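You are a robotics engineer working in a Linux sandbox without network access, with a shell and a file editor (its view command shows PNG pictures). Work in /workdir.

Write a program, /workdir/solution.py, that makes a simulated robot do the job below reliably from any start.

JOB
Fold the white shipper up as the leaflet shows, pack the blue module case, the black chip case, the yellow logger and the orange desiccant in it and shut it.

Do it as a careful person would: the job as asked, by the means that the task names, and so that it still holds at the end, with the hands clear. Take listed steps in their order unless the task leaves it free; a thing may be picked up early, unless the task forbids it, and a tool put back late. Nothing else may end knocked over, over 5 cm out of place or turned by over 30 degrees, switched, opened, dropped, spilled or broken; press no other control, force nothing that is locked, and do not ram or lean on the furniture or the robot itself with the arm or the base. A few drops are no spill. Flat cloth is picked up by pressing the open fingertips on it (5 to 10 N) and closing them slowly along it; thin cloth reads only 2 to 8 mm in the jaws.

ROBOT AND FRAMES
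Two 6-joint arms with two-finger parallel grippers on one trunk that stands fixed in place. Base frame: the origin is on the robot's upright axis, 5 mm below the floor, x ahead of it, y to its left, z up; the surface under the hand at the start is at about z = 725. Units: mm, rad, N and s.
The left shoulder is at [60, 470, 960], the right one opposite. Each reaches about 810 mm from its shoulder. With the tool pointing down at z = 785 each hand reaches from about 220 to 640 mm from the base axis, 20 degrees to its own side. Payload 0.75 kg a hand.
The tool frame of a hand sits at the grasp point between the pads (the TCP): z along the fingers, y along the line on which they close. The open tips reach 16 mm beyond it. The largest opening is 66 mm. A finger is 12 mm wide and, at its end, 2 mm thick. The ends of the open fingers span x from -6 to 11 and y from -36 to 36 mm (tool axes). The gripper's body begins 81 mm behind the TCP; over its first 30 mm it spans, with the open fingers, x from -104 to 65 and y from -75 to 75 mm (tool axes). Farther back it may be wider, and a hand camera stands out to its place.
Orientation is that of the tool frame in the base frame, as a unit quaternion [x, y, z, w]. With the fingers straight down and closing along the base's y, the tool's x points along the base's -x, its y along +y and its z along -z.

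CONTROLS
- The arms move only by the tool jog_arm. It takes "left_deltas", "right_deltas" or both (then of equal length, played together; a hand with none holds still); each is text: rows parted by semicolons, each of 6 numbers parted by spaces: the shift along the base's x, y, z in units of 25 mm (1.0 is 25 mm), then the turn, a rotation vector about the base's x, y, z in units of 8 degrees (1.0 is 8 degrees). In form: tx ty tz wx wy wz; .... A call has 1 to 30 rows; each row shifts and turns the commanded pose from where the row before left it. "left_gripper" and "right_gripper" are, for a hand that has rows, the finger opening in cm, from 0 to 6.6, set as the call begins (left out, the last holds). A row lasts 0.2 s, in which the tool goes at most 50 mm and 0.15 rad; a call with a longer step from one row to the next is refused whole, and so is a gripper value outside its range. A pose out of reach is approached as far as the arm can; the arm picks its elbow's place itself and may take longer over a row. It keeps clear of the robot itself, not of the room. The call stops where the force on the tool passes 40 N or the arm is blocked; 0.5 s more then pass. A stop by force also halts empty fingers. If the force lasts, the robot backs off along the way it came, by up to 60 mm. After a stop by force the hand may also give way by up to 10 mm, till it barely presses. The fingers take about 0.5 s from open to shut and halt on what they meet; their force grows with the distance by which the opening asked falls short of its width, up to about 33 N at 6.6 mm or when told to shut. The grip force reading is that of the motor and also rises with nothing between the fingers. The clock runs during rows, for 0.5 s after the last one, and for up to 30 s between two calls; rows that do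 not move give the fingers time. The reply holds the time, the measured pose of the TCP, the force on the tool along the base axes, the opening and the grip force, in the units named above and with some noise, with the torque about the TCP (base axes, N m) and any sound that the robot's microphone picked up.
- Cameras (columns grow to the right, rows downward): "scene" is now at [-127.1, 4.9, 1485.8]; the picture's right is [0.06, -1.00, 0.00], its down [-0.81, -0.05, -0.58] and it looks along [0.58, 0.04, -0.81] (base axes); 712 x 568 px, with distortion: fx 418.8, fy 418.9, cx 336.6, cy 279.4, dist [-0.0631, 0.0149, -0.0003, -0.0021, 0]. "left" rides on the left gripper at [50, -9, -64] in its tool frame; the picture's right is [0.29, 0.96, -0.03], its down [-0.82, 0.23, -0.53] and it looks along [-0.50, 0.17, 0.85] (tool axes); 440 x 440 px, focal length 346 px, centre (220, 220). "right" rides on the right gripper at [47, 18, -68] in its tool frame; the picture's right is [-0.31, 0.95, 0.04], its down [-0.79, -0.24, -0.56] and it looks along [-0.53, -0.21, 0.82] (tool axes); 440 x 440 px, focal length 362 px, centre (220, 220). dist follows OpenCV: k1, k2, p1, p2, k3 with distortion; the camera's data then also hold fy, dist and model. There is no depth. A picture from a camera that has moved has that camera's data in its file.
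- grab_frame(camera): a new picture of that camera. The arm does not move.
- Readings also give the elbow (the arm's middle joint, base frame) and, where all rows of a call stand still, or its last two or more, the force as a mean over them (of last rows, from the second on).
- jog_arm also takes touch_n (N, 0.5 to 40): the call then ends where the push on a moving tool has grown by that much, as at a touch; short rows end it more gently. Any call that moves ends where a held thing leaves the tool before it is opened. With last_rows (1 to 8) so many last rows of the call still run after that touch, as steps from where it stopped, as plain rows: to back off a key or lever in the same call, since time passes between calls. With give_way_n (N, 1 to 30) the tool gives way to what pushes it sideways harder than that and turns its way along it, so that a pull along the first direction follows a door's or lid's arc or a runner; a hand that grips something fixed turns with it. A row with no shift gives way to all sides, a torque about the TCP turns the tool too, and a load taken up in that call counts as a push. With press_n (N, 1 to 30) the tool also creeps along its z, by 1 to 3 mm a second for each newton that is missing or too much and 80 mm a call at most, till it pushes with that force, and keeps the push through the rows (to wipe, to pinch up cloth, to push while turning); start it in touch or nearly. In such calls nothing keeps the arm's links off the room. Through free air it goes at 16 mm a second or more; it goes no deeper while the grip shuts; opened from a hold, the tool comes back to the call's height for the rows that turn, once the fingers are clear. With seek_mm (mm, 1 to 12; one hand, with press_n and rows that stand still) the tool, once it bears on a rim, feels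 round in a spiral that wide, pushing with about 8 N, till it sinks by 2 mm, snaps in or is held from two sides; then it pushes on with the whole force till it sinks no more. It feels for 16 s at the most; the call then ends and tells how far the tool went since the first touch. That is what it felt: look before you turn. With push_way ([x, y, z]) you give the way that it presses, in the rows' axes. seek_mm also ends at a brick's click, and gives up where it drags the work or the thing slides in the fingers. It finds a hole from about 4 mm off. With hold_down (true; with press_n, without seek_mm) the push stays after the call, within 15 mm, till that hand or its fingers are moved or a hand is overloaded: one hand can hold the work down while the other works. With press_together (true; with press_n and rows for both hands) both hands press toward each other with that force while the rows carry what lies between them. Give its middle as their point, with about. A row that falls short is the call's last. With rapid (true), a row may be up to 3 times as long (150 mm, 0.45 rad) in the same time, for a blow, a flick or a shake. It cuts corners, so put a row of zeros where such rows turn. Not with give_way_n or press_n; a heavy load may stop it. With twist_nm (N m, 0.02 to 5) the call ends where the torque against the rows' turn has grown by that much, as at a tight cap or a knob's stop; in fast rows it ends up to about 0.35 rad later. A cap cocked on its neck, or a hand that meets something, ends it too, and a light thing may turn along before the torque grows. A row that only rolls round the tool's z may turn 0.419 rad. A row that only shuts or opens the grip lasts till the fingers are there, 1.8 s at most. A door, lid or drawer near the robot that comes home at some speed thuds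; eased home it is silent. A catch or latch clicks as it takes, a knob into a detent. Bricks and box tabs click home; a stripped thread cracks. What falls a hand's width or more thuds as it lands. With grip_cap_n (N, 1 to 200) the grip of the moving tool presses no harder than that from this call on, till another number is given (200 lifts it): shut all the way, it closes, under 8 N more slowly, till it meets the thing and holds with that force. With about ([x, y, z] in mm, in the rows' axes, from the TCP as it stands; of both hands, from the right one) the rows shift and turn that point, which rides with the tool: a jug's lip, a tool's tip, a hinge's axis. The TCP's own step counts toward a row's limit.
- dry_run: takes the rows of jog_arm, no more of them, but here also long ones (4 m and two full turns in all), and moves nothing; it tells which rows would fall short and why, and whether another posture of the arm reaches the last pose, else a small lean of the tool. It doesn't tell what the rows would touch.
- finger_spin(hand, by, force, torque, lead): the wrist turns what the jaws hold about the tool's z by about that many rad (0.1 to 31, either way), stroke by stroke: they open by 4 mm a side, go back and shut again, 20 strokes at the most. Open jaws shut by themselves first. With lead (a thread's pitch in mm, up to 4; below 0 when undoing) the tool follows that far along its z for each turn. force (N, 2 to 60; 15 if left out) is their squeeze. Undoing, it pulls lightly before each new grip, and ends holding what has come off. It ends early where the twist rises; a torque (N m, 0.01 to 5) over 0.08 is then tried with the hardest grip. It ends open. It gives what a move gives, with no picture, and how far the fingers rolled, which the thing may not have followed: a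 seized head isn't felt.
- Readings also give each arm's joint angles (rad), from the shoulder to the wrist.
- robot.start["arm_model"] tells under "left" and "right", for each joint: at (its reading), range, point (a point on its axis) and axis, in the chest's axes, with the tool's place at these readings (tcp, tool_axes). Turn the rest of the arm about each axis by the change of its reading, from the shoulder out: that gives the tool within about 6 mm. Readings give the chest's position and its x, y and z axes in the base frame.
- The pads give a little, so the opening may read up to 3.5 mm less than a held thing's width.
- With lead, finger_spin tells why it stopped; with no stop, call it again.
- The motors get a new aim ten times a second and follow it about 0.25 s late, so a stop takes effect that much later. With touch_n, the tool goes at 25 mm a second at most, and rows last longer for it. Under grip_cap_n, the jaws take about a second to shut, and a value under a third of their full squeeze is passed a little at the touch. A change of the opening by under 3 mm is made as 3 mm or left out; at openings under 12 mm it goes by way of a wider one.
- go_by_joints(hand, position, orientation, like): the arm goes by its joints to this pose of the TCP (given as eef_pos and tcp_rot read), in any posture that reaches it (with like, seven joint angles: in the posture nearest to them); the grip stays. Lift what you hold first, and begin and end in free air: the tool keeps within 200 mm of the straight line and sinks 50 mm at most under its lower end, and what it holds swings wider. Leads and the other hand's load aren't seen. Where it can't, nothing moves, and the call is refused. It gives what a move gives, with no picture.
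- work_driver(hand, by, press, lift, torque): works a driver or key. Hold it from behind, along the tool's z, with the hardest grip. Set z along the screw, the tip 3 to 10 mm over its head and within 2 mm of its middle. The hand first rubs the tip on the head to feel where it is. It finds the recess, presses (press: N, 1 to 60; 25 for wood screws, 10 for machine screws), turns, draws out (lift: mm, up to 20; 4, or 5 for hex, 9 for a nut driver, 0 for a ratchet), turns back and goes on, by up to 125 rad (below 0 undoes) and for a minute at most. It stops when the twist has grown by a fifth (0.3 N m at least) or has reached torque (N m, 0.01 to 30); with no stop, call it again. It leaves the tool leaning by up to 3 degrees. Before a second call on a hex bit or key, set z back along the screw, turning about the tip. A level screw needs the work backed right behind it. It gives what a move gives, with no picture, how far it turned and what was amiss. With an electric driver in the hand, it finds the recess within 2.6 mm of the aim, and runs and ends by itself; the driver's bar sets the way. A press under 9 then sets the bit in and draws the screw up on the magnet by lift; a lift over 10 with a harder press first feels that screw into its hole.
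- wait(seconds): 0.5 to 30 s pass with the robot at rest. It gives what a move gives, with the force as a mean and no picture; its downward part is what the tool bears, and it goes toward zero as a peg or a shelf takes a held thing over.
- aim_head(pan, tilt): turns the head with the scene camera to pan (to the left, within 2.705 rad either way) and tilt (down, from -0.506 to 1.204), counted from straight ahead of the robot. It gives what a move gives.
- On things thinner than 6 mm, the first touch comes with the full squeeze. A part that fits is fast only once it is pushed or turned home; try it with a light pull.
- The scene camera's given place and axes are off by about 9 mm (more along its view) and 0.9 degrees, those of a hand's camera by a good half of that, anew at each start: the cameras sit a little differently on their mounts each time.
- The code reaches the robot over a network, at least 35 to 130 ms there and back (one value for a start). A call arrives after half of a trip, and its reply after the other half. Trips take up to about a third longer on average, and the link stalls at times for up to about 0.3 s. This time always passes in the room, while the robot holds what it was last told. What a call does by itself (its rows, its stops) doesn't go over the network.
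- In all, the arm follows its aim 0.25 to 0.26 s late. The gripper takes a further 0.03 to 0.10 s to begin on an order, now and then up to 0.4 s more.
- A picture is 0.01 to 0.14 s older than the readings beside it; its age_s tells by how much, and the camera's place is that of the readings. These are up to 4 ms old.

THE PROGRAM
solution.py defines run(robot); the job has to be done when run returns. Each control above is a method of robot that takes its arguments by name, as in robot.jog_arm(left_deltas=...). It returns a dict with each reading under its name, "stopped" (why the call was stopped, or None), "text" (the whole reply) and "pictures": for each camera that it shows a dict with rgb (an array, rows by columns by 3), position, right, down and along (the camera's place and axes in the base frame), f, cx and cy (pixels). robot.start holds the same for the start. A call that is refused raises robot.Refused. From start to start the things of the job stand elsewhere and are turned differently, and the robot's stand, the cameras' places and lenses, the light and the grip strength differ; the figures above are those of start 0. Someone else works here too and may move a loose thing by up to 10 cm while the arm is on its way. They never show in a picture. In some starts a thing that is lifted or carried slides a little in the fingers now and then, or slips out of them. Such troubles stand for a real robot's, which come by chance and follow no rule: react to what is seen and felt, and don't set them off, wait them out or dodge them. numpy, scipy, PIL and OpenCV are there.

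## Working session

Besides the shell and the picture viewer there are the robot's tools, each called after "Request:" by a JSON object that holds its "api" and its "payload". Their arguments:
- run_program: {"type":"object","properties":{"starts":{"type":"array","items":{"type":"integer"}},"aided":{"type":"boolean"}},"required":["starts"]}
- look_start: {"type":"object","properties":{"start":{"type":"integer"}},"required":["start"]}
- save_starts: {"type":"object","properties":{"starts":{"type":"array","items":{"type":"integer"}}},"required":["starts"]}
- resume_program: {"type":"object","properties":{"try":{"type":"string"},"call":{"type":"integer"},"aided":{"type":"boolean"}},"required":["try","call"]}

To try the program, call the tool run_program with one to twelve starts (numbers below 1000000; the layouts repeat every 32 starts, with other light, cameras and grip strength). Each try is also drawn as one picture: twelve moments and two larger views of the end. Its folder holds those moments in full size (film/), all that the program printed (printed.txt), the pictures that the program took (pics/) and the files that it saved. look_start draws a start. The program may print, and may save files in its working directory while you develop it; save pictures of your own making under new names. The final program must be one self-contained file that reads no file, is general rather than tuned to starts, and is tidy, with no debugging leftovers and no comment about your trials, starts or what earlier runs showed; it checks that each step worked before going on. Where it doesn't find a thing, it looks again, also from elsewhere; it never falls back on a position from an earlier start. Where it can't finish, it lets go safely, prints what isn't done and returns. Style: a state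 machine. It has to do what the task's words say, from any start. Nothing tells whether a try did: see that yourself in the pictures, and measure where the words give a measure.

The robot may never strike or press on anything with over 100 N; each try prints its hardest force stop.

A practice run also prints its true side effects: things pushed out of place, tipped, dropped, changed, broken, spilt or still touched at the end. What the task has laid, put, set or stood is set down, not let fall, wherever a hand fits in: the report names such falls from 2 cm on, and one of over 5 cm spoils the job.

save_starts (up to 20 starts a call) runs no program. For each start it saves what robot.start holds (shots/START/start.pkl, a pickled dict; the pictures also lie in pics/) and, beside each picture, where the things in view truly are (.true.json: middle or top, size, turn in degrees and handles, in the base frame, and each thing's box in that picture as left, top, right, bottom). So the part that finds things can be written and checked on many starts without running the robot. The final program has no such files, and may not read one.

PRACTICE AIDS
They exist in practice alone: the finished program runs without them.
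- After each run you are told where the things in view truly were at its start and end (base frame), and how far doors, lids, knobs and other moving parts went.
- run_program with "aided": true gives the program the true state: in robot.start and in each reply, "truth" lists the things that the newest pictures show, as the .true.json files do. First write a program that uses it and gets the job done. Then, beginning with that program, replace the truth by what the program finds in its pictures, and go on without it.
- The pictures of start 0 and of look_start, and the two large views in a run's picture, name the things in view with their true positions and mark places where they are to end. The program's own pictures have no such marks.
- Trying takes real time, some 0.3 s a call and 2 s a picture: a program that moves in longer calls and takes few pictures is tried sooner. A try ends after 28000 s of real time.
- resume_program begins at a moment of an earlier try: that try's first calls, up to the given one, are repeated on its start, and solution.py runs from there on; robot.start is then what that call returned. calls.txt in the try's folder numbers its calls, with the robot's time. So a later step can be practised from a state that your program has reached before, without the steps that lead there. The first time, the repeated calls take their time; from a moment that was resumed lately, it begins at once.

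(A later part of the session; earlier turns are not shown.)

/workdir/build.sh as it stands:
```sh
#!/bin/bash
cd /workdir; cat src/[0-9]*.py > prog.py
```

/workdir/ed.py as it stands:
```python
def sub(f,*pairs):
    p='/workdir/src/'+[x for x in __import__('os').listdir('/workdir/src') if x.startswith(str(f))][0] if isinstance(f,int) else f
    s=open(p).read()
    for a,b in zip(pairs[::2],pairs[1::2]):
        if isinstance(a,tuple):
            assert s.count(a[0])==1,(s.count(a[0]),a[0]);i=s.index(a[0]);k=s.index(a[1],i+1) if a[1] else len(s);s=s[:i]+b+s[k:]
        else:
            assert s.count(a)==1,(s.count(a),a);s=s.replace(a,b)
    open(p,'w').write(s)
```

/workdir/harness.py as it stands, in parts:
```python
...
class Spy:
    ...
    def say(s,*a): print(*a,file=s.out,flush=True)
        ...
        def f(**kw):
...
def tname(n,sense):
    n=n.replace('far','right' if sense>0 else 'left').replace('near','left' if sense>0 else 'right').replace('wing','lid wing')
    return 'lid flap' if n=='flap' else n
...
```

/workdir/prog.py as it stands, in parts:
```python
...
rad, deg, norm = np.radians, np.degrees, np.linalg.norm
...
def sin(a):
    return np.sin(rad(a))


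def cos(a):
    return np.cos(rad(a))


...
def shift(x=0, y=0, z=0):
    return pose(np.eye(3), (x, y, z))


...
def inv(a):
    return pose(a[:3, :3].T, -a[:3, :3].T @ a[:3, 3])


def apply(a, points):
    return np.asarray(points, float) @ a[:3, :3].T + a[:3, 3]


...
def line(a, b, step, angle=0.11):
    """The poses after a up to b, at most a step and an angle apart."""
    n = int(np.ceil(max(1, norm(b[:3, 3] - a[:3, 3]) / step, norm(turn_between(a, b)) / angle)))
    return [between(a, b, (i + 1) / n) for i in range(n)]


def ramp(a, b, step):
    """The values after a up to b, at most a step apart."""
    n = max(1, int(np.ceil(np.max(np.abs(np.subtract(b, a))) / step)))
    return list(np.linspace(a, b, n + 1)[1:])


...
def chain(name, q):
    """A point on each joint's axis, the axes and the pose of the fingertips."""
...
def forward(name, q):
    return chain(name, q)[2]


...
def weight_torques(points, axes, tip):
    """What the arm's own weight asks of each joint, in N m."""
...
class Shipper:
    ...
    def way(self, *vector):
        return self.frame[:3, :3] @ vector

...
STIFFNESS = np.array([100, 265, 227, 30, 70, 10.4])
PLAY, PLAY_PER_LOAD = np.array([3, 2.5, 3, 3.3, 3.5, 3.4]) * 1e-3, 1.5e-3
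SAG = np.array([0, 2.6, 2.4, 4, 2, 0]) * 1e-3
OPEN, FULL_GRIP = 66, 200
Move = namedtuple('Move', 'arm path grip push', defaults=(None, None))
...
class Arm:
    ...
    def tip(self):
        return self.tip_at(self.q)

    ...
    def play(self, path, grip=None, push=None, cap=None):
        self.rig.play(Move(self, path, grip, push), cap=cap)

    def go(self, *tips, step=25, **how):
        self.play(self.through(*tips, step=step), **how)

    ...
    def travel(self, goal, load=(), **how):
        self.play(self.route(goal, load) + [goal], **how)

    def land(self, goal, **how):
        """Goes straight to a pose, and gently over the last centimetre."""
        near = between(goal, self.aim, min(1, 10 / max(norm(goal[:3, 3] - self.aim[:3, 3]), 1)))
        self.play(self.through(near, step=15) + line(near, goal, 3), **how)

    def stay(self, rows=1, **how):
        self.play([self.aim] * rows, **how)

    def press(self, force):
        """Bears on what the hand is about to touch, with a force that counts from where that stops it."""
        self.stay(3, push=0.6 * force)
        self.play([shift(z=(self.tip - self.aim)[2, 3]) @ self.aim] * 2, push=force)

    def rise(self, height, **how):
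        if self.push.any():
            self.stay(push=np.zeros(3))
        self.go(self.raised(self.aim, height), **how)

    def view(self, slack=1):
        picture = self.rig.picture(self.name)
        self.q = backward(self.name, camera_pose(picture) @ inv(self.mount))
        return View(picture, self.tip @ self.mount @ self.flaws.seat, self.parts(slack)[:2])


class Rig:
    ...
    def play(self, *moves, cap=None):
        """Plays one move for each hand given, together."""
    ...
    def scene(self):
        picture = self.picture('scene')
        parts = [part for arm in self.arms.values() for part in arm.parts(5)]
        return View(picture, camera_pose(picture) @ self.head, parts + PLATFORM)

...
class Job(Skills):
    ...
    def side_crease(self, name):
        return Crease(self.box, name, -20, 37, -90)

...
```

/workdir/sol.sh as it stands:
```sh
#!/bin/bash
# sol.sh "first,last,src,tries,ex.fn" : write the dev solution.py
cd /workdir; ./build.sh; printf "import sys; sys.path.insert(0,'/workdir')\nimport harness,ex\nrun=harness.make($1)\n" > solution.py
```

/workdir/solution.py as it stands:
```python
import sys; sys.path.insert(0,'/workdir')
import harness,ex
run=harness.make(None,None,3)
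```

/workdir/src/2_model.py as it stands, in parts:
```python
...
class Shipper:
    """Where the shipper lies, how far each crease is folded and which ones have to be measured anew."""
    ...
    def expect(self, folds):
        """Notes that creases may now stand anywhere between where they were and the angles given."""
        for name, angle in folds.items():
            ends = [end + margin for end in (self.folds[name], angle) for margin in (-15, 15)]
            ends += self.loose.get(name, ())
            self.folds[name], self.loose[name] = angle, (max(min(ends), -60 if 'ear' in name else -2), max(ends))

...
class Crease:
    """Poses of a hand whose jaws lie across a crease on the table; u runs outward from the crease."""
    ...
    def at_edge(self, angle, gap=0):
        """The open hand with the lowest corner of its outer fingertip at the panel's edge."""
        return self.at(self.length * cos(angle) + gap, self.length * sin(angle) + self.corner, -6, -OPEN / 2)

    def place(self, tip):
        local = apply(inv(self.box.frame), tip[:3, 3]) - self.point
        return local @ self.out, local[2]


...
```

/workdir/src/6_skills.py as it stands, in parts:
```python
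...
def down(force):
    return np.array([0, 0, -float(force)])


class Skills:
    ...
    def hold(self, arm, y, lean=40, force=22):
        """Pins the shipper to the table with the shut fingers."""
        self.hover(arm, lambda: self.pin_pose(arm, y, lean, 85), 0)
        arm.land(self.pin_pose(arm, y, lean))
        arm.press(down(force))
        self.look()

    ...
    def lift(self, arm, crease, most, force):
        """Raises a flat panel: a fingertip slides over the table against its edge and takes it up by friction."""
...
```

```bash
cd /workdir && cat > lp.py <<'EOF'
#!/usr/bin/env python3
"""lp.py run a b name: finger corner (u,z), force reading (in, down) in lift calls"""
import sys,glob;sys.path.insert(0,'/workdir')
from harness import *
d=glob.glob(f'/workdir/runs/{sys.argv[1]}*')[0];L=pickle.load(open(d+'/log.pkl','rb'))
for e in L:
    if int(sys.argv[2])<=e['n']<=int(sys.argv[3]) and any(w[0]=='lift' for w in e['where']):
        b=Shipper(e['B']);c=Crease(b,sys.argv[4],0,0,0);f=e['flaws'];o=[]
        for q in (e['q'],e['target'],e['asked']):
            T=f.root@forward(e['h'],q+f.joints);P=sorted(c.place(T@shift(9,s*e['w']/2,0)) for s in(1,-1));o+=['u%.1f z%.1f'%P[1]+(' zi%.1f'%P[0][1])*(q is e['q'])]
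        F=np.array(e['F']);print(e['n'],' | '.join(o),'w%.1f'%e['w'],'F out%.0f up%.0f'%(F@b.way(*c.out),F[2]))
EOF
./lp.py 082_start39 60 92 'near side'; ./lp.py 082_start3 153 182 'far side'; ./lp.py 082_start1 150 165 'far side'
```

```text
70 u55.8 z68.9 zi75.7 | u54.3 z70.0 | u49.0 z75.1 w66.0 F out3 up2
71 u54.9 z0.4 zi7.2 | u54.3 z0.0 | u49.2 z4.0 w66.0 F out3 up6
72 u54.1 z0.3 zi6.9 | u54.2 z0.0 | u52.1 z-1.2 w65.7 F out3 up8
73 u53.6 z0.7 zi7.1 | u54.2 z0.1 | u54.2 z-4.6 w65.7 F out2 up12
74 u48.0 z0.5 zi6.8 | u48.3 z0.4 | u26.9 z6.5 w66.0 F out10 up7
75 u48.2 z-0.4 zi6.0 | u48.3 z0.4 | u23.3 z12.8 w66.0 F out11 up4
76 u8.7 z41.2 zi48.4 | u16.2 z46.4 | u3.5 z46.6 w66.0 F out5 up3
77 u13.3 z42.5 zi49.6 | u16.2 z46.4 | u10.4 z51.9 w66.0 F out-1 up-0
78 u14.9 z85.0 zi92.0 | u16.2 z86.4 | u7.1 z103.8 w66.0 F out0 up-5
81 u55.6 z69.0 zi75.8 | u54.3 z70.0 | u49.0 z75.1 w66.0 F out4 up2
82 u56.0 z-0.1 zi6.8 | u54.3 z0.0 | u49.2 z4.0 w66.0 F out5 up6
83 u55.7 z-0.4 zi6.2 | u54.3 z0.0 | u52.3 z-1.2 w66.0 F out4 up14
84 u55.5 z0.5 zi7.0 | u54.3 z-0.6 | u54.3 z-5.3 w66.0 F out4 up18
85 u47.4 z0.5 zi7.3 | u48.3 z0.3 | u20.1 z8.2 w66.0 F out14 up6
86 u43.3 z1.3 zi8.4 | u48.3 z0.3 | u16.5 z14.6 w66.0 F out16 up4
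87 u9.2 z38.1 zi45.9 | u16.2 z46.3 | u3.2 z43.6 w66.0 F out5 up4
88 u15.6 z41.0 zi47.6 | u16.2 z46.3 | u10.4 z51.8 w66.0 F out-1 up-2
89 u16.5 z87.2 zi94.0 | u16.2 z86.3 | u7.1 z103.8 w66.0 F out0 up-3
92 u55.3 z70.2 zi77.3 | u54.3 z70.0 | u48.9 z75.2 w66.0 F out4 up3
160 u56.1 z69.2 zi76.1 | u54.2 z70.0 | u57.5 z81.9 w65.8 F out-10 up1
161 u57.4 z1.6 zi7.9 | u54.2 z0.0 | u59.9 z11.7 w65.8 F out-6 up3
162 u56.9 z-0.2 zi5.6 | u53.9 z0.1 | u56.1 z0.9 w65.1 F out-5 up11
163 u57.0 z-0.5 zi5.0 | u53.8 z-0.7 | u53.7 z-7.0 w64.9 F out-7 up13
164 u47.8 z0.0 zi6.5 | u48.3 z-1.3 | u31.7 z11.9 w66.0 F out15 up0
165 u47.2 z0.8 zi8.3 | u48.3 z-1.3 | u35.3 z24.1 w66.0 F out9 up-3
166 u-0.5 z26.3 zi35.0 | u16.1 z44.7 | u3.9 z51.5 w65.8 F out10 up-5
167 u12.4 z39.6 zi46.6 | u16.1 z44.7 | u21.5 z69.5 w65.8 F out6 up-3
168 u15.0 z85.0 zi91.7 | u16.1 z84.7 | u23.0 z114.3 w65.8 F out1 up-4
171 u56.5 z72.3 zi78.5 | u54.2 z70.0 | u59.0 z82.1 w65.8 F out-11 up2
172 u55.4 z0.7 zi7.2 | u54.2 z0.0 | u59.9 z11.6 w65.8 F out-8 up4
173 u56.5 z-0.5 zi5.1 | u54.0 z0.1 | u56.2 z0.9 w65.3 F out-7 up9
174 u56.7 z-0.6 zi4.6 | u54.0 z-1.1 | u53.9 z-7.4 w65.3 F out-7 up13
175 u47.5 z0.4 zi6.6 | u48.3 z-1.5 | u22.7 z8.7 w66.0 F out19 up-1
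176 u47.8 z0.8 zi7.9 | u48.3 z-1.5 | u26.3 z20.7 w66.0 F out12 up-4
177 u-5.1 z21.0 zi30.1 | u16.1 z44.5 | u-0.9 z44.7 w65.8 F out9 up-6
178 u11.2 z38.7 zi46.2 | u16.1 z44.5 | u21.4 z69.0 w65.8 F out1 up-4
179 u16.6 z85.4 zi91.8 | u16.1 z84.5 | u22.9 z113.8 w65.8 F out1 up-6
182 u54.5 z71.2 zi77.7 | u54.2 z70.0 | u59.0 z81.8 w65.8 F out-10 up2
153 u53.4 z71.1 zi77.7 | u54.2 z70.0 | u58.1 z80.4 w65.8 F out-5 up3
154 u52.9 z1.8 zi8.5 | u54.2 z0.0 | u58.6 z9.6 w65.8 F out-4 up4
155 u54.5 z0.0 zi6.2 | u54.1 z0.1 | u55.4 z0.7 w65.5 F out-0 up7
156 u54.6 z0.0 zi5.6 | u54.1 z-0.3 | u53.4 z-5.5 w65.5 F out-5 up12
157 u44.9 z0.6 zi7.3 | u48.3 z-0.6 | u24.1 z10.7 w66.0 F out12 up-1
158 u43.6 z0.7 zi8.6 | u48.3 z-0.6 | u27.3 z20.8 w66.0 F out7 up-4
159 u6.4 z33.9 zi42.0 | u16.2 z45.3 | u-0.8 z51.1 w66.0 F out9 up-7
160 u15.1 z40.9 zi48.4 | u16.2 z45.3 | u19.6 z66.3 w66.0 F out4 up-6
161 u15.6 z87.3 zi93.8 | u16.1 z85.3 | u20.9 z111.2 w65.8 F out0 up-4
```

```bash
cd /workdir && cat > ex.py <<'EOF'
from harness import *
def trial(j,spy,name,N=8,W=52,roll=-7,stay=0,lean=37,dn=3,step=3,along=-20):
    box=j.box;arm=j.front
    crease=Crease(box,name,along,lean,-90);L=crease.length;inward=-box.way(*crease.out);o=[]
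    at=lambda u,z: crease.at(u,z+crease.corner,roll,-W/2)
    def S(pic=True):
        t={}
        if pic: v=arm.view();cv2.imwrite(f'p{spy.n:03d}h.png',v.rgb[::-1,::-1,::-1]);t=spy.now.get(tname(name,box.sense),{})
        P=[crease.place(arm.tip@shift(9,s*arm.width/2,0)) for s in(1,-1)];a,b=sorted(P)
        o.append('u%.1f z%.1f'%b+(' w%.1f >%s'%(arm.width,t.get('now')) if pic else ''))
    arm.travel(at(L+5,30),grip=W);arm.land(at(L+5,0));arm.stay(3,push=down(8));S(0)
    arm.go(at(L,0),step=1,push=down(dn)+N*inward);S(0)
    if stay: arm.stay(4,push=N*inward-down(2.5));S()
    arm.play([at(L*cos(a),L*sin(a)) for a in ramp(0,8,step)],push=N*inward-down(2));S()
    spy.say(' ',name[0],N,W,roll,stay,lean,dn,step,':',', '.join(o))
    arm.stay(push=down(0));arm.go(at(L+8,30))
def a(j,spy):
  j.hold(j.back,25)
  for n in ('far side',):
    for k in ({},dict(W=66),dict(stay=1),dict(roll=-15),dict(step=1),dict(lean=20,along=-60),dict(lean=45)): trial(j,spy,n,**k)
EOF
./sol.sh "'082_start3/153','sides',1,ex.a"
```

```text
(no output)
```

Request:
{"api": "resume_program", "payload": {"try": "082_start3", "call": 153, "aided": true}}

```text
start 3: the program ran to its end; ended at 357 s after 33 calls; force stops 0; side effects: shipper is still touched; picture: runs/083_start3/film.png
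truly, at the start (base frame, mm): white shipper middle [371.0, -73.0, 730.0], turned 35.0 degrees; blue module case middle [330.0, -387.0, 736.0], turned -78.0 degrees; white shipper inside top [370.0, -72.0, 731.0], turned 35.0 degrees; black chip case middle [306.0, 377.0, 737.0], turned -78.0 degrees; yellow logger middle [416.0, 246.0, 738.0], turned 72.0 degrees; orange desiccant middle [553.0, -306.0, 738.0], turned -19.0 degrees; white shipper inner wall middle [466.0, -210.0, 730.0], turned to -0.0 degrees (shut 90.0, open 0.0); white shipper wall top middle [451.0, -188.0, 730.0], turned to -0.0 degrees (shut 90.0, open 0.0); white shipper front wall middle [435.0, -165.0, 730.0], turned to -0.0 degrees (shut 90.0, open 0.0); white shipper left front ear middle [332.0, -238.0, 730.0], turned to -0.0 degrees (shut 90.0, open 0.0); white shipper right lid wing middle [340.0, 174.0, 730.0], turned to 0.0 degrees (shut 90.0, open 0.0); white shipper right back ear middle [411.0, 89.0, 730.0], turned to 0.0 degrees (shut 90.0, open 0.0); white shipper lid middle [247.0, 105.0, 730.0], turned to -0.0 degrees (shut 90.0, open 0.0); white shipper back wall middle [308.0, 18.0, 730.0], turned to -0.0 degrees (shut 90.0, open 0.0); white shipper lid flap middle [189.0, 188.0, 730.0], turned to 0.0 degrees (shut 90.0, open 0.0); white shipper right front ear middle [539.0, -94.0, 730.0], turned to -0.0 degrees (shut 90.0, open 0.0)
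truly, at the end (base frame, mm): white shipper middle [407.0, -51.0, 730.0], turned -1.0 degrees; blue module case middle [330.0, -387.0, 736.0], turned -78.0 degrees; white shipper inside top [407.0, -49.0, 731.0], turned -1.0 degrees; black chip case middle [306.0, 377.0, 737.0], turned -78.0 degrees; yellow logger middle [422.0, 427.0, 738.0], turned 29.0 degrees; orange desiccant middle [553.0, -306.0, 738.0], turned -19.0 degrees; white shipper right side middle [533.0, -54.0, 730.0], turned to 0.1 degrees (shut 90.0, open 0.0); white shipper back wall middle [410.0, 60.0, 730.0], turned to 0.0 degrees (shut 90.0, open 0.0); white shipper right front ear middle [530.0, -167.0, 730.0], turned to 0.2 degrees (shut 90.0, open 0.0); white shipper left side middle [290.0, -48.0, 748.0], turned to 49.9 degrees (shut 90.0, open 0.0); white shipper left back ear middle [293.0, 63.0, 749.0], turned to 1.2 degrees (shut 90.0, open 0.0); white shipper right back ear middle [536.0, 57.0, 730.0], turned to 0.9 degrees (shut 90.0, open 0.0); white shipper front wall middle [404.0, -162.0, 730.0], turned to 0.1 degrees (shut 90.0, open 0.0); white shipper wall top middle [404.0, -190.0, 730.0], turned to -0.1 degrees (shut 90.0, open 0.0); white shipper lid middle [413.0, 166.0, 730.0], turned to -0.0 degrees (shut 90.0, open 0.0); white shipper left front ear middle [287.0, -161.0, 748.0], turned to -0.1 degrees (shut 90.0, open 0.0)
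truly, parts that move: white shipper inner wall turns from 90 (shut) to 0 (open) degrees: -0 at the start, -0.1 to -0 on the way, -0.1 at the end; white shipper wall top turns from 90 (shut) to 0 (open) degrees: -0 at the start, -0.1 to -0 on the way, -0.1 at the end; white shipper front wall turns from 90 (shut) to 0 (open) degrees: -0 at the start, -0 to 0.3 on the way, 0.1 at the end; white shipper left front ear turns from 90 (shut) to 0 (open) degrees: -0 at the start, -0.1 to -0 on the way, -0.1 at the end; white shipper right lid wing turns from 90 (shut) to 0 (open) degrees: 0 at the start, 0 to 0.5 on the way, 0.5 at the end; white shipper right back ear turns from 90 (shut) to 0 (open) degrees: 0 at the start, 0 to 1.4 on the way, 0.9 at the end; white shipper lid turns from 90 (shut) to 0 (open) degrees: -0 at the start, -0.2 to -0 on the way, -0 at the end; white shipper back wall turns from 90 (shut) to 0 (open) degrees: -0 at the start, -0 to 1.1 on the way, 0 at the end
```

```bash
cd /workdir && cat runs/083*/out.txt
```

```text
153 sides
  f 8 52 -7 0 37 3 3 : u56.4 z-0.2, u48.0 z0.2, u47.0 z5.9 w53.2 >7.3
  f 8 66 -7 0 37 3 3 : u53.7 z-0.4, u47.3 z0.5, u45.9 z5.0 w66.0 >6.0
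  f 8 52 -7 1 37 3 3 : u55.0 z-0.4, u46.1 z-0.3, u46.0 z0.4 w52.8 >1.4, u45.4 z6.2 w53.2 >8.1
th[-1:] * (count - len(move.path)), move.push)
                       ~~~~~~~~~~~~~~~~~^^^^^^^^^^^^^^^^^^^^^^^^^^^^^^^^^^^^^^^^^^^^^^^^^^^^^^^^^^^^^^^^^^
  File "/workdir/prog.py", line 780, in commands
    joints = np.array([self.target] + [self.joints(tip) for tip in path])
                                       ~~~~~~~~~~~^^^^^
  File "/workdir/prog.py", line 756, in joints
    raise Setback(f'the {self.name} hand does not reach that far')
prog.Setback: the right hand does not reach that far
```

```bash
cd /workdir && cat > ex.py <<'EOF'
from harness import *
def trial(j,spy,name,N=8,T=4,W=66,roll=-6,lean=37,dn=3,step=3,along=-20):
    box=j.box;arm=j.front;K=j.back
    crease=Crease(box,name,along,lean,-90);L=crease.length;inward=-box.way(*crease.out);o=[];now=[0]
    at=lambda u,z: crease.at(u,z+crease.corner,roll,-W/2)
    push=lambda a:(N*cos(a)+T*sin(a))*inward+down(N*sin(a)-T*cos(a))
    def S(pic=True):
        t={}
        if pic: v=arm.view();cv2.imwrite(f'p{spy.n:03d}h.png',v.rgb[::-1,::-1,::-1]);t=spy.now.get(tname(name,box.sense),{});now[0]=t.get('now')
        P=[crease.place(arm.tip@shift(9,s*arm.width/2,0)) for s in(1,-1)];a,b=sorted(P)
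        o.append('u%.1f z%.1f y%.1f'%(*b,(arm.tip-arm.aim)[1,3])+(' >%s'%(t.get('now')) if pic else ''))
    arm.travel(at(L+5,30),grip=W);arm.land(at(L+5,0));arm.stay(3,push=down(8))
    j.rig.play(Move(arm,line(arm.aim,at(L,0),1),push=down(dn)+N*inward),Move(K,[K.aim],push=down(22)-.6*N*inward));S(0)
    for a,b in ((0,7),(7,11),(11,15),(15,20),(20,30),(30,50)):
        arm.play([at(L*cos(a),L*sin(a)) for a in ramp(a,b,step)],push=push(b));S()
        if now[0]<2: break
    spy.say(' ',name[0],N,':',', '.join(o))
    j.rig.play(Move(arm,[arm.aim],push=down(0)),Move(K,[K.aim],push=down(22)));arm.rise(20);arm.go(at(L+8,50));return now[0]>20
def a(j,spy):
  j.hold(j.back,25)
  for N in (6,8,10,12,15):
    if trial(j,spy,'far side',N): break
EOF
./sol.sh "'082_start3/153','sides',1,ex.a"
```

```text
(no output)
```

Request:
{"api": "resume_program", "payload": {"try": "082_start3", "call": 153, "aided": true}}

```text
start 3: the program ran to its end; ended at 341 s after 25 calls; force stops 0; side effects: shipper is still touched; picture: runs/084_start3/film.png
truly, at the start (base frame, mm): white shipper middle [371.0, -73.0, 730.0], turned 35.0 degrees; blue module case middle [330.0, -387.0, 736.0], turned -78.0 degrees; white shipper inside top [370.0, -72.0, 731.0], turned 35.0 degrees; black chip case middle [306.0, 377.0, 737.0], turned -78.0 degrees; yellow logger middle [416.0, 246.0, 738.0], turned 72.0 degrees; orange desiccant middle [553.0, -306.0, 738.0], turned -19.0 degrees; white shipper inner wall middle [466.0, -210.0, 730.0], turned to -0.0 degrees (shut 90.0, open 0.0); white shipper wall top middle [451.0, -188.0, 730.0], turned to -0.0 degrees (shut 90.0, open 0.0); white shipper front wall middle [435.0, -165.0, 730.0], turned to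 -0.0 degrees (shut 90.0, open 0.0); white shipper left front ear middle [332.0, -238.0, 730.0], turned to -0.0 degrees (shut 90.0, open 0.0); white shipper right lid wing middle [340.0, 174.0, 730.0], turned to 0.0 degrees (shut 90.0, open 0.0); white shipper right back ear middle [411.0, 89.0, 730.0], turned to 0.0 degrees (shut 90.0, open 0.0); white shipper lid middle [247.0, 105.0, 730.0], turned to -0.0 degrees (shut 90.0, open 0.0); white shipper back wall middle [308.0, 18.0, 730.0], turned to -0.0 degrees (shut 90.0, open 0.0); white shipper lid flap middle [189.0, 188.0, 730.0], turned to 0.0 degrees (shut 90.0, open 0.0); white shipper right front ear middle [539.0, -94.0, 730.0], turned to -0.0 degrees (shut 90.0, open 0.0)
truly, at the end (base frame, mm): white shipper middle [408.0, -52.0, 730.0], turned -1.0 degrees; blue module case middle [330.0, -387.0, 736.0], turned -78.0 degrees; white shipper inside top [408.0, -50.0, 731.0], turned -1.0 degrees; black chip case middle [306.0, 377.0, 737.0], turned -78.0 degrees; yellow logger middle [422.0, 427.0, 738.0], turned 29.0 degrees; orange desiccant middle [553.0, -306.0, 738.0], turned -19.0 degrees; white shipper right side middle [533.0, -55.0, 738.0], turned to 19.7 degrees (shut 90.0, open 0.0); white shipper back wall middle [411.0, 60.0, 730.0], turned to 0.0 degrees (shut 90.0, open 0.0); white shipper right front ear middle [530.0, -167.0, 738.0], turned to 0.2 degrees (shut 90.0, open 0.0); white shipper left side middle [291.0, -49.0, 748.0], turned to 49.9 degrees (shut 90.0, open 0.0); white shipper left back ear middle [294.0, 62.0, 749.0], turned to 1.2 degrees (shut 90.0, open 0.0); white shipper right back ear middle [535.0, 56.0, 738.0], turned to 0.9 degrees (shut 90.0, open 0.0); white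 shipper front wall middle [406.0, -163.0, 730.0], turned to 0.2 degrees (shut 90.0, open 0.0); white shipper wall top middle [405.0, -191.0, 730.0], turned to -0.1 degrees (shut 90.0, open 0.0); white shipper lid middle [413.0, 166.0, 730.0], turned to -0.0 degrees (shut 90.0, open 0.0); white shipper left front ear middle [288.0, -161.0, 748.0], turned to -0.1 degrees (shut 90.0, open 0.0)
truly, parts that move: white shipper inner wall turns from 90 (shut) to 0 (open) degrees: -0 at the start, -0.1 to -0 on the way, -0.1 at the end; white shipper wall top turns from 90 (shut) to 0 (open) degrees: -0 at the start, -0.1 to -0 on the way, -0.1 at the end; white shipper front wall turns from 90 (shut) to 0 (open) degrees: -0 at the start, -0 to 0.2 on the way, 0.2 at the end; white shipper left front ear turns from 90 (shut) to 0 (open) degrees: -0 at the start, -0.1 to -0 on the way, -0.1 at the end; white shipper right lid wing turns from 90 (shut) to 0 (open) degrees: 0 at the start, 0 to 0.5 on the way, 0.5 at the end; white shipper right back ear turns from 90 (shut) to 0 (open) degrees: 0 at the start, 0 to 0.9 on the way, 0.9 at the end; white shipper lid turns from 90 (shut) to 0 (open) degrees: -0 at the start, -0 to -0 on the way, -0 at the end; white shipper back wall turns from 90 (shut) to 0 (open) degrees: -0 at the start, -0 to -0 on the way, 0 at the end
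```

```bash
cd /workdir && cat runs/084*/out.txt
```

```text
153 sides
  f 6 : u48.4 z-0.3 y-3.3, u47.6 z7.2 y-2.5 >8.9, u47.2 z8.9 y-2.6 >10.8, u46.7 z11.4 y-2.9 >13.7, u45.1 z15.8 y-3.8 >19.3, u43.0 z20.9 y-4.3 >25.7, u32.9 z35.5 y-4.3 >46.6
```

```bash
cd /workdir && cat > ex.py <<'EOF'
from harness import *
def trial(j,spy,name,cuts,force=8,most=70):
    box=j.box;arm=j.front;K=j.back
    crease=j.side_crease(name);L=crease.length;inward=-box.way(*crease.out);o=[];now=[0]
    def S(pic=True):
        t={}
        if pic: v=arm.view();cv2.imwrite(f'p{spy.n:03d}h.png',v.rgb[::-1,::-1,::-1]);t=spy.now.get(tname(name,box.sense),{});now[0]=t.get('now')
        P=[crease.place(arm.tip@shift(9,s*arm.width/2,0)) for s in(1,-1)];a,b=sorted(P)
        o.append('u%.1f z%.1f y%.1f'%(*b,(arm.tip-arm.aim)[1,3])+(' >%s'%(t.get('now')) if pic else ''))
    def push(angle):
            return (force * cos(angle) + 2.5 * sin(angle)) * inward + down(force * sin(angle) - 2.5 * cos(angle))
    arm.travel(shift(z=70) @ crease.at_edge(0, 6), grip=OPEN)
    arm.land(crease.at_edge(0, 6))
    arm.press(down(8))
    felt = shift(z=(arm.tip - crease.at_edge(0))[2, 3])
    arm.play(line(arm.aim, felt @ crease.at_edge(0), 1.2), push=force * inward + down(3));S(0)
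    arm.stay(4, push=push(0));S()
    A=ramp(0, most, 150 / crease.length)
    for a,b in zip(cuts,cuts[1:]):
        arm.play([felt @ crease.at_edge(angle) for angle in A[a:b]], push=push(0)+(push(most)-push(0))*b/len(A));S()
        if now[0]<1: break
    spy.say(' ',name[0],cuts,':',', '.join(o));arm.rise(40);return now[0]>20
def a(j,spy):
  j.hold(j.back,25)
  for c in ((0,5),(0,2,4,6,8,10,12,16,23)):
    if trial(j,spy,'far side',c): break
EOF
./sol.sh "'082_start3/153','sides',1,ex.a"
```

```text
(no output)
```

Request:
{"api": "resume_program", "payload": {"try": "082_start3", "call": 153, "aided": true}}

```text
start 3: the program ran to its end; ended at 354 s after 34 calls; force stops 0; side effects: shipper is still touched; picture: runs/085_start3/film.png
truly, at the start (base frame, mm): white shipper middle [371.0, -73.0, 730.0], turned 35.0 degrees; blue module case middle [330.0, -387.0, 736.0], turned -78.0 degrees; white shipper inside top [370.0, -72.0, 731.0], turned 35.0 degrees; black chip case middle [306.0, 377.0, 737.0], turned -78.0 degrees; yellow logger middle [416.0, 246.0, 738.0], turned 72.0 degrees; orange desiccant middle [553.0, -306.0, 738.0], turned -19.0 degrees; white shipper inner wall middle [466.0, -210.0, 730.0], turned to -0.0 degrees (shut 90.0, open 0.0); white shipper wall top middle [451.0, -188.0, 730.0], turned to -0.0 degrees (shut 90.0, open 0.0); white shipper front wall middle [435.0, -165.0, 730.0], turned to -0.0 degrees (shut 90.0, open 0.0); white shipper left front ear middle [332.0, -238.0, 730.0], turned to -0.0 degrees (shut 90.0, open 0.0); white shipper right lid wing middle [340.0, 174.0, 730.0], turned to 0.0 degrees (shut 90.0, open 0.0); white shipper right back ear middle [411.0, 89.0, 730.0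], turned to 0.0 degrees (shut 90.0, open 0.0); white shipper lid middle [247.0, 105.0, 730.0], turned to -0.0 degrees (shut 90.0, open 0.0); white shipper back wall middle [308.0, 18.0, 730.0], turned to -0.0 degrees (shut 90.0, open 0.0); white shipper lid flap middle [189.0, 188.0, 730.0], turned to 0.0 degrees (shut 90.0, open 0.0); white shipper right front ear middle [539.0, -94.0, 730.0], turned to -0.0 degrees (shut 90.0, open 0.0)
truly, at the end (base frame, mm): white shipper middle [407.0, -52.0, 730.0], turned -2.0 degrees; blue module case middle [330.0, -387.0, 736.0], turned -78.0 degrees; white shipper inside top [407.0, -50.0, 731.0], turned -2.0 degrees; black chip case middle [306.0, 377.0, 737.0], turned -78.0 degrees; yellow logger middle [422.0, 427.0, 738.0], turned 29.0 degrees; orange desiccant middle [553.0, -306.0, 738.0], turned -19.0 degrees; white shipper back wall middle [410.0, 59.0, 730.0], turned to 0.0 degrees (shut 90.0, open 0.0); white shipper right side middle [533.0, -55.0, 730.0], turned to 0.0 degrees (shut 90.0, open 0.0); white shipper right front ear middle [529.0, -168.0, 730.0], turned to 0.2 degrees (shut 90.0, open 0.0); white shipper left side middle [289.0, -48.0, 748.0], turned to 49.9 degrees (shut 90.0, open 0.0); white shipper left back ear middle [293.0, 62.0, 749.0], turned to 1.2 degrees (shut 90.0, open 0.0); white shipper right back ear middle [536.0, 55.0, 730.0], turned to 0.9 degrees (shut 90.0, open 0.0); white shipper front wall middle [403.0, -163.0, 730.0], turned to 0.2 degrees (shut 90.0, open 0.0); white shipper wall top middle [403.0, -191.0, 730.0], turned to -0.1 degrees (shut 90.0, open 0.0); white shipper lid middle [413.0, 165.0, 730.0], turned to -0.0 degrees (shut 90.0, open 0.0); white shipper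 left front ear middle [286.0, -161.0, 748.0], turned to -0.1 degrees (shut 90.0, open 0.0)
truly, parts that move: white shipper inner wall turns from 90 (shut) to 0 (open) degrees: -0 at the start, -0.1 to -0 on the way, -0.1 at the end; white shipper wall top turns from 90 (shut) to 0 (open) degrees: -0 at the start, -0.1 to -0 on the way, -0.1 at the end; white shipper front wall turns from 90 (shut) to 0 (open) degrees: -0 at the start, -0 to 0.2 on the way, 0.2 at the end; white shipper left front ear turns from 90 (shut) to 0 (open) degrees: -0 at the start, -0.1 to -0 on the way, -0.1 at the end; white shipper right lid wing turns from 90 (shut) to 0 (open) degrees: 0 at the start, 0 to 0.5 on the way, 0.5 at the end; white shipper right back ear turns from 90 (shut) to 0 (open) degrees: 0 at the start, 0 to 0.9 on the way, 0.9 at the end; white shipper lid turns from 90 (shut) to 0 (open) degrees: -0 at the start, -0 to -0 on the way, -0 at the end; white shipper back wall turns from 90 (shut) to 0 (open) degrees: -0 at the start, -0 to -0 on the way, 0 at the end
```

```bash
cd /workdir && cat runs/085*/out.txt
```

```text
153 sides
  f (0, 5) : u48.0 z-0.1 y-3.2, u47.8 z1.3 y-2.5 >1.9, u46.1 z9.8 y-3.6 >11.7
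  f (0, 2, 4, 6, 8, 10, 12, 16, 23) : u46.6 z-0.4 y-3.8, u46.8 z1.0 y-2.7 >0.9, u46.8 z3.5 y-2.7 >3.8, u46.1 z8.1 y-2.9 >9.2, u44.8 z11.7 y-3.9 >13.1, u22.6 z12.0 y11.0 >0.0
```

```bash
cd /workdir && cat > lf.py <<'EOF'
#!/usr/bin/env python3
"""lf.py run a b hand name: force applied by the finger (in, along, up), from the joints' deflection"""
import sys,glob;sys.path.insert(0,'/workdir')
from harness import *
d=glob.glob(f'/workdir/runs/{sys.argv[1]}*')[0];L=pickle.load(open(d+'/log.pkl','rb'))
for e in L:
    if int(sys.argv[2])<=e['n']<=int(sys.argv[3]) and e['h']==sys.argv[4]:
        b=Shipper(e['B']);c=Crease(b,sys.argv[5],0,0,0);f=e['flaws'];q=e['q'];R=np.array([-b.way(*c.out),b.way(*np.abs(c.axis)),[0,0,1]])
        p,a,tip=chain(e['h'],q+f.joints);load=weight_torques(*chain(e['h'],q));T=f.root@tip
        s=max((1,-1),key=lambda s:c.place(T@shift(9,s*e['w']/2,0)));x=apply(tip,[9,s*e['w']/2,0])
        J=np.cross(a,x-p)/1000;dq=e['asked']-q+SAG*load;sg=PLAY+PLAY_PER_LOAD*np.abs(load)
        A=J/(STIFFNESS*sg)[:,None]@R.T;F=np.linalg.lstsq(A,dq/sg-e['drift']*.7,rcond=None)[0];u,z=c.place(T@shift(9,s*e['w']/2,0));th=deg(np.arctan2(z,u))
        print(e['n'],'th%.0f'%th,'plan',R@e['push'],'F',F,'N%.1f T%.1f'%(F[0]*cos(th)-F[2]*sin(th),F[0]*sin(th)+F[2]*cos(th)),*(['sd',np.sqrt(np.diag(inv(A.T@A)))] if e['n']==int(sys.argv[3]) else []))
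EOF
chmod +x lf.py; ./lf.py 084 161 174 right 'far side'; ./lf.py 085 174 184 right 'far side'
```

```text
161 th2 plan [0. 0. 0.] F [-0.1  0.8  2.3] N-0.2 T2.3
162 th-0 plan [ 0. -0. -8.] F [-1.7  1.6 -7.3] N-1.7 T-7.3
163 th-0 plan [ 6.  0. -3.] F [ 4.4  2.1 -5.1] N4.4 T-5.1
164 th8 plan [6.4 0.  3.2] F [ 3.5  3.4 -2.5] N3.8 T-2.0
166 th10 plan [6.7 0.  2.8] F [ 4.7  2.7 -2.9] N5.1 T-2.0
168 th13 plan [6.8 0.  2.3] F [ 4.3  3.3 -3.6] N5.0 T-2.6
170 th18 plan [7.  0.  1.7] F [ 5.3  2.9 -3.9] N6.3 T-2.0
172 th26 plan [7.2 0.  0.5] F [ 4.8  3.9 -7.1] N7.5 T-4.3
174 th0 plan [ 0. -0. -8.] F [-0.7  1.1 -8.2] N-0.7 T-8.2
175 th-1 plan [ 8.  0. -3.] F [ 4.4  3.7 -7. ] N4.3 T-7.0
176 th1 plan [8.  0.  2.5] F [ 3.3  5.2 -5.1] N3.3 T-5.0
178 th3 plan [7.7 0.  1.7] F [ 4.8  3.8 -5.9] N5.1 T-5.7
180 th10 plan [7.5 0.  0.9] F [ 4.8  3.3 -7.1] N5.9 T-6.1
182 th15 plan [7.2 0.  0.1] F [ 4.1  3.8 -5.4] N5.4 T-4.2Traceback (most recent call last):
  File "/workdir/./lf.py", line 13, in <module>
    print(e['n'],'th%.0f'%th,'plan',R@e['push'],'F',F,'N%.1f T%.1f'%(F[0]*cos(th)-F[2]*sin(th),F[0]*sin(th)+F[2]*cos(th)),*(['sd',np.sqrt(np.diag(inv(A.T@A)))] if e['n']==int(sys.argv[3]) else []))
                                                                                                                                                  ~~~^^^^^^^
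  File "/workdir/prog.py", line 71, in inv
    return pose(a[:3, :3].T, -a[:3, :3].T @ a[:3, 3])
                                            ~^^^^^^^
IndexError: index 3 is out of bounds for axis 1 with size 3
Traceback (most recent call last):
  File "/workdir/./lf.py", line 13, in <module>
    print(e['n'],'th%.0f'%th,'plan',R@e['push'],'F',F,'N%.1f T%.1f'%(F[0]*cos(th)-F[2]*sin(th),F[0]*sin(th)+F[2]*cos(th)),*(['sd',np.sqrt(np.diag(inv(A.T@A)))] if e['n']==int(sys.argv[3]) else []))
                                                                                                                                                  ~~~^^^^^^^
  File "/workdir/prog.py", line 71, in inv
    return pose(a[:3, :3].T, -a[:3, :3].T @ a[:3, 3])
                                            ~^^^^^^^
IndexError: index 3 is out of bounds for axis 1 with size 3
```

```bash
cd /workdir && cat > ex.py <<'EOF'
from harness import *
def trial(j,spy,name,N=8,T=4.5,high=0,W=66,roll=-6,lean=37,dn=3,step=3,along=-20):
    box=j.box;arm=j.front;K=j.back
    crease=Crease(box,name,along,lean,-90);L=crease.length;inward=-box.way(*crease.out);o=[];now=[0]
    at=lambda u,z: crease.at(u,z+crease.corner,roll,-W/2)
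    push=lambda a:(N*cos(a)+T*sin(a))*inward+down(N*sin(a)-T*cos(a))
    def S(pic=True):
        t={}
        if pic: v=j.rig.scene();t=spy.now.get(tname(name,box.sense),{})
        if pic and not t: v=arm.view();t=spy.now.get(tname(name,box.sense),{})
        now[0]=t.get('now',5)
        P=[crease.place(arm.tip@shift(9,s*arm.width/2,0)) for s in(1,-1)];a,b=sorted(P)
        o.append('u%.1f z%.1f'%b+(' >%s'%(t.get('now')) if pic else ''))
    arm.travel(at(L+5,30),grip=W);arm.land(at(L+5,0));arm.stay(3,push=down(8));S(0)
    if high: z0=crease.place(arm.tip)[1]-crease.place(arm.aim)[1];arm.stay(push=down(0));arm.go(at(L+3,high+z0),step=1)
    j.rig.play(Move(arm,line(arm.aim,at(L,high),1),push=down(0 if high else dn)+N*inward),Move(K,[K.aim],push=down(22)-.6*N*inward));S(0)
    for a,b in ((0,15),(15,35),(35,60)):
        arm.play([at(L*cos(a),L*sin(a)+high) for a in ramp(a,b,step)],push=push(b));S()
        if now[0]<2: break
    spy.say(' ',name[0],N,':',', '.join(o),spy.now.get('',{}).get('centre'))
    j.rig.play(Move(arm,[arm.aim],push=down(0)),Move(K,[K.aim],push=down(22)));arm.rise(20);arm.go(at(L+8,50));return now[0]>20
def a(j,spy):
  j.hold(j.back,25)
  for n in ('near side','far side'):
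   for N,h in ((11,1.2),(14,1.2),(18,1.2),(14,0)):
    if trial(j,spy,n,N,high=h): break
EOF
./sol.sh "'082_start39/61','square',1,ex.a"
```

```text
(no output)
```

Request:
{"api": "resume_program", "payload": {"try": "082_start39", "call": 61, "aided": true}}

```text
start 39: the program ran to its end; ended at 187 s after 36 calls; force stops 0; side effects: shipper is still touched; picture: runs/086_start39/film.png
truly, at the start (base frame, mm): white shipper middle [443.0, -56.0, 717.0], turned 11.0 degrees; blue module case middle [545.0, -388.0, 723.0], turned -109.0 degrees; white shipper inside top [443.0, -55.0, 718.0], turned 11.0 degrees; black chip case middle [335.0, 446.0, 724.0], turned 71.0 degrees; yellow logger middle [459.0, -474.0, 724.0], turned 98.0 degrees; orange desiccant middle [458.0, 402.0, 724.0], turned -28.0 degrees; white shipper left front ear middle [340.0, -190.0, 717.0], turned to -0.0 degrees (shut 90.0, open 0.0); white shipper front wall middle [463.0, -166.0, 717.0], turned to -0.0 degrees (shut 90.0, open 0.0); white shipper wall top middle [469.0, -193.0, 717.0], turned to -0.0 degrees (shut 90.0, open 0.0); white shipper inner wall middle [474.0, -220.0, 717.0], turned to -0.0 degrees (shut 90.0, open 0.0); white shipper left side middle [319.0, -80.0, 717.0], turned to 0.0 degrees (shut 90.0, open 0.0); white shipper right front ear middle [587.0, -144.0, 717.0], turned to -0.0 degrees (shut 90.0, open 0.0); white shipper left back ear middle [299.0, 29.0, 717.0], turned to 0.0 degrees (shut 90.0, open 0.0); white shipper left lid wing middle [288.0, 139.0, 717.0], turned to 0.0 degrees (shut 90.0, open 0.0); white shipper lid middle [403.0, 157.0, 717.0], turned to 0.0 degrees (shut 90.0, open 0.0); white shipper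 back wall middle [422.0, 53.0, 717.0], turned to -0.0 degrees (shut 90.0, open 0.0)
truly, at the end (base frame, mm): white shipper middle [444.0, -54.0, 717.0], turned 11.0 degrees; white shipper inside top [444.0, -53.0, 718.0], turned 11.0 degrees; black chip case middle [335.0, 446.0, 724.0], turned 71.0 degrees; yellow logger middle [459.0, -474.0, 724.0], turned 98.0 degrees; orange desiccant middle [458.0, 402.0, 724.0], turned -28.0 degrees; white shipper left side middle [323.0, -78.0, 728.0], turned to 27.6 degrees (shut 90.0, open 0.0); white shipper back wall middle [423.0, 55.0, 717.0], turned to 0.0 degrees (shut 90.0, open 0.0); white shipper left front ear middle [345.0, -189.0, 728.0], turned to 0.0 degrees (shut 90.0, open 0.0); white shipper right side middle [568.0, -30.0, 717.0], turned to 0.0 degrees (shut 90.0, open 0.0); white shipper left back ear middle [302.0, 30.0, 728.0], turned to 0.0 degrees (shut 90.0, open 0.0); white shipper front wall middle [466.0, -163.0, 717.0], turned to 0.0 degrees (shut 90.0, open 0.0); white shipper right back ear middle [546.0, 79.0, 717.0], turned to 0.0 degrees (shut 90.0, open 0.0); white shipper lid middle [402.0, 159.0, 717.0], turned to -0.0 degrees (shut 90.0, open 0.0); white shipper right front ear middle [590.0, -140.0, 717.0], turned to 0.0 degrees (shut 90.0, open 0.0); white shipper inner wall middle [477.0, -218.0, 717.0], turned to -0.0 degrees (shut 90.0, open 0.0); white shipper left lid wing middle [287.0, 139.0, 717.0], turned to 0.0 degrees (shut 90.0, open 0.0)
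truly, parts that move: white shipper left front ear turns from 90 (shut) to 0 (open) degrees: -0 at the start, -0 to -0 on the way, 0 at the end; white shipper front wall turns from 90 (shut) to 0 (open) degrees: -0 at the start, -0 to -0 on the way, 0 at the end; white shipper wall top turns from 90 (shut) to 0 (open) degrees: -0 at the start, -0 to -0 on the way, -0 at the end; white shipper inner wall turns from 90 (shut) to 0 (open) degrees: -0 at the start, -0 to -0 on the way, -0 at the end; white shipper left side turns from 90 (shut) to 0 (open) degrees: 0 at the start, 0 to 58.7 on the way, 27.6 at the end; white shipper right front ear turns from 90 (shut) to 0 (open) degrees: -0 at the start, -0 to -0 on the way, 0 at the end; white shipper left back ear turns from 90 (shut) to 0 (open) degrees: 0 at the start, 0 to 0 on the way, 0 at the end; white shipper left lid wing turns from 90 (shut) to 0 (open) degrees: 0 at the start, 0 to 0 on the way, 0 at the end
```

```bash
cd /workdir && cat runs/086*/out.txt
```

```text
61 square
  n 11 : u53.2 z0.1, u46.6 z0.7, u46.3 z9.8 >12.0, u15.9 z33.2 >3.1, u8.5 z41.4 >3.1 [443.0, -56.0, 717.0]
  n 14 : u52.8 z0.0, u46.6 z1.2, u44.9 z11.2 >16.0, u39.3 z23.8 >30.8, u23.8 z37.8 >58.7 [444.0, -54.0, 717.0]
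n travel
    self.play(self.route(goal, load) + [goal], **how)
              ~~~~~~~~~~^^^^^^^^^^^^
  File "/workdir/prog.py", line 836, in route
    path = self.swing(*ends)
  File "/workdir/prog.py", line 813, in swing
    start, end = self.joints(origin), self.joints(goal)
                                      ~~~~~~~~~~~^^^^^^
  File "/workdir/prog.py", line 756, in joints
    raise Setback(f'the {self.name} hand does not reach that far')
prog.Setback: the right hand does not reach that far
```

```bash
cd /workdir && cat > e1.py <<'EOF'
from ed import sub
sub(6,("    def lift(self","    def start_folds"),'''    def lift(self, arm, crease, most, force):
        """Raises a flat panel: a fingertip slides over the table against its edge and takes it up by friction."""
        holder = self.back if arm is self.front else self.front
        inward, pinning = -force * self.box.way(*crease.out), holder.push

        def push(angle):
            return (cos(angle) + 0.3 * sin(angle)) * inward + down(force * (sin(angle) - 0.3 * cos(angle)))

        arm.travel(shift(z=70) @ crease.at_edge(0, 6), grip=OPEN)
        arm.land(crease.at_edge(0, 6))
        arm.press(down(8))
        felt = shift(z=(arm.tip - crease.at_edge(0))[2, 3])
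        self.box.expect({crease.name: 0.48 * most})
        self.rig.play(Move(arm, line(arm.aim, felt @ crease.at_edge(0), 0.8), push=inward + down(3)),
                      Move(holder, [holder.aim], push=pinning - 0.6 * inward))
        for start, end in ((0, 2), (2, 30), (30, most)):
            angles = ramp(start, end, 150 / crease.length)
            arm.play([felt @ crease.at_edge(angle) for angle in angles], push=push(end) * (0.8 if end > 30 else 1))
        self.rig.play(Move(arm, [arm.aim], push=down(0)), Move(holder, [holder.aim], push=pinning))
        arm.rise(40)

''',"for force in (8, 11, 8, 13, None):","for force in (17, 20, 15, 22, None):",
"self.lift(arm, crease, most, force)","self.lift(arm, crease, most, force * min(1, 50 / crease.length))")
EOF
python3 e1.py; cat >> harness.py <<'EOF'
def pick(**srcs):
    """resume whichever run matches this start"""
EOF
sed -i '$d' harness.py; sed -i '$d' harness.py; ./sol.sh "None,None,2"
```

```text
(no output)
```

Request:
{"api": "run_program", "payload": {"starts": [1,2], "aided": true}}

```text
start 1: the program ran to its end; ended at 1112 s after 496 calls; force stops 0; side effects: none; picture: runs/087_start1/film.png
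truly, at the start (base frame, mm): white shipper middle [417.0, -49.0, 723.0], turned -15.0 degrees; blue module case middle [543.0, 409.0, 729.0], turned 127.0 degrees; white shipper inside top [418.0, -48.0, 724.0], turned -15.0 degrees; black chip case middle [328.0, 369.0, 730.0], turned -92.0 degrees; yellow logger middle [348.0, -454.0, 730.0], turned 32.0 degrees; orange desiccant middle [423.0, -309.0, 730.0], turned 84.0 degrees; white shipper left lid wing middle [361.0, 193.0, 723.0], turned to 0.0 degrees (shut 90.0, open 0.0); white shipper lid middle [472.0, 161.0, 723.0], turned to 0.0 degrees (shut 90.0, open 0.0); white shipper left back ear middle [323.0, 90.0, 723.0], turned to 0.0 degrees (shut 90.0, open 0.0); white shipper back wall middle [445.0, 58.0, 723.0], turned to -0.0 degrees (shut 90.0, open 0.0); white shipper lid flap middle [498.0, 259.0, 723.0], turned to 0.0 degrees (shut 90.0, open 0.0); white shipper left front ear middle [267.0, -126.0, 723.0], turned to -0.0 degrees (shut 90.0, open 0.0); white shipper front wall middle [389.0, -157.0, 723.0], turned to -0.0 degrees (shut 90.0, open 0.0); white shipper left side middle [295.0, -18.0, 723.0], turned to 0.0 degrees (shut 90.0, open 0.0); white shipper wall top middle [382.0, -184.0, 723.0], turned to -0.0 degrees (shut 90.0, open 0.0); white shipper right lid wing middle [585.0, 135.0, 723.0], turned to 0.0 degrees (shut 90.0, open 0.0)
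truly, at the end (base frame, mm): white shipper middle [393.0, 1.0, 723.0], turned 2.0 degrees; blue module case middle [418.0, 33.0, 732.0], turned -178.0 degrees; white shipper inside top [393.0, 2.0, 724.0], turned 2.0 degrees; black chip case middle [346.0, -32.0, 733.0], turned -178.0 degrees; yellow logger middle [348.0, -454.0, 730.0], turned 32.0 degrees; orange desiccant middle [333.0, 30.0, 733.0], turned 56.0 degrees; white shipper lid flap middle [383.0, 274.0, 845.0], turned to 59.4 degrees (shut 90.0, open 0.0); white shipper left lid wing middle [288.0, 191.0, 805.0], turned to 86.9 degrees (shut 90.0, open 0.0); white shipper lid middle [385.0, 201.0, 786.0], turned to -2.3 degrees (shut 90.0, open 0.0); white shipper right lid wing middle [482.0, 199.0, 805.0], turned to 91.6 degrees (shut 90.0, open 0.0)
truly, parts that move: white shipper left lid wing turns from 90 (shut) to 0 (open) degrees: 0 at the start, -0.1 to 146.5 on the way, 86.9 at the end; white shipper lid turns from 90 (shut) to 0 (open) degrees: 0 at the start, -2.5 to 14.2 on the way, -2.3 at the end; white shipper left back ear turns from 90 (shut) to 0 (open) degrees: 0 at the start, -40.5 to 145.5 on the way, 86.5 at the end; white shipper back wall turns from 90 (shut) to 0 (open) degrees: -0 at the start, -0.3 to 30.6 on the way, 30.6 at the end; white shipper lid flap turns from 90 (shut) to 0 (open) degrees: 0 at the start, 0 to 116.4 on the way, 59.4 at the end; white shipper left front ear turns from 90 (shut) to 0 (open) degrees: -0 at the start, -40.6 to 136.7 on the way, 89.6 at the end; white shipper front wall turns from 90 (shut) to 0 (open) degrees: -0 at the start, -0 to 91.6 on the way, 89.5 at the end; white shipper left side turns from 90 (shut) to 0 (open) degrees: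 0 at the start, 0 to 149.8 on the way, 89.8 at the end

start 2: the program ran to its end; ended at 1339 s after 562 calls; force stops 1, the hardest at 40 N; side effects: none; picture: runs/087_start2/film.png
truly, at the start (base frame, mm): white shipper middle [375.0, 72.0, 716.0], turned 22.0 degrees; blue module case middle [436.0, 469.0, 723.0], turned 14.0 degrees; white shipper inside top [375.0, 74.0, 717.0], turned 22.0 degrees; black chip case middle [424.0, -349.0, 723.0], turned 164.0 degrees; yellow logger middle [515.0, -306.0, 724.0], turned 74.0 degrees; orange desiccant middle [308.0, 514.0, 723.0], turned 5.0 degrees; white shipper left front ear middle [302.0, -80.0, 716.0], turned to -0.0 degrees (shut 90.0, open 0.0); white shipper left side middle [259.0, 24.0, 716.0], turned to 0.0 degrees (shut 90.0, open 0.0); white shipper right lid wing middle [398.0, 321.0, 716.0], turned to 0.0 degrees (shut 90.0, open 0.0); white shipper right back ear middle [449.0, 223.0, 716.0], turned to 0.0 degrees (shut 90.0, open 0.0); white shipper front wall middle [418.0, -30.0, 716.0], turned to -0.0 degrees (shut 90.0, open 0.0); white shipper wall top middle [428.0, -56.0, 716.0], turned to -0.0 degrees (shut 90.0, open 0.0); white shipper inner wall middle [439.0, -81.0, 716.0], turned to -0.0 degrees (shut 90.0, open 0.0); white shipper lid middle [292.0, 273.0, 716.0], turned to 0.0 degrees (shut 90.0, open 0.0); white shipper left back ear middle [216.0, 127.0, 716.0], turned to 0.0 degrees (shut 90.0, open 0.0); white shipper lid flap middle [253.0, 367.0, 716.0], turned to 0.0 degrees (shut 90.0, open 0.0)
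truly, at the end (base frame, mm): white shipper middle [394.0, 1.0, 716.0], turned 1.0 degrees; blue module case middle [420.0, 32.0, 726.0], turned 0.0 degrees; white shipper inside top [394.0, 3.0, 717.0], turned 1.0 degrees; black chip case middle [440.0, -27.0, 726.0], turned -179.0 degrees; yellow logger middle [358.0, -32.0, 727.0], turned 1.0 degrees; orange desiccant middle [334.0, 26.0, 726.0], turned 35.0 degrees
truly, parts that move: white shipper left front ear turns from 90 (shut) to 0 (open) degrees: -0 at the start, -66.9 to 132.8 on the way, 89.6 at the end; white shipper left side turns from 90 (shut) to 0 (open) degrees: 0 at the start, 0 to 157.5 on the way, 89.7 at the end; white shipper right lid wing turns from 90 (shut) to 0 (open) degrees: 0 at the start, 0 to 147.2 on the way, 88.2 at the end; white shipper right back ear turns from 90 (shut) to 0 (open) degrees: 0 at the start, -18.3 to 148.3 on the way, 89.4 at the end; white shipper front wall turns from 90 (shut) to 0 (open) degrees: -0 at the start, -0 to 92.9 on the way, 89.4 at the end; white shipper wall top turns from 90 (shut) to 0 (open) degrees: -0 at the start, -1.4 to 93.8 on the way, 93.7 at the end; white shipper inner wall turns from 90 (shut) to 0 (open) degrees: -0 at the start, -1 to 109.9 on the way, 85.5 at the end; white shipper lid turns from 90 (shut) to 0 (open) degrees: 0 at the start, -2.5 to 93.1 on the way, 93.1 at the end
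```

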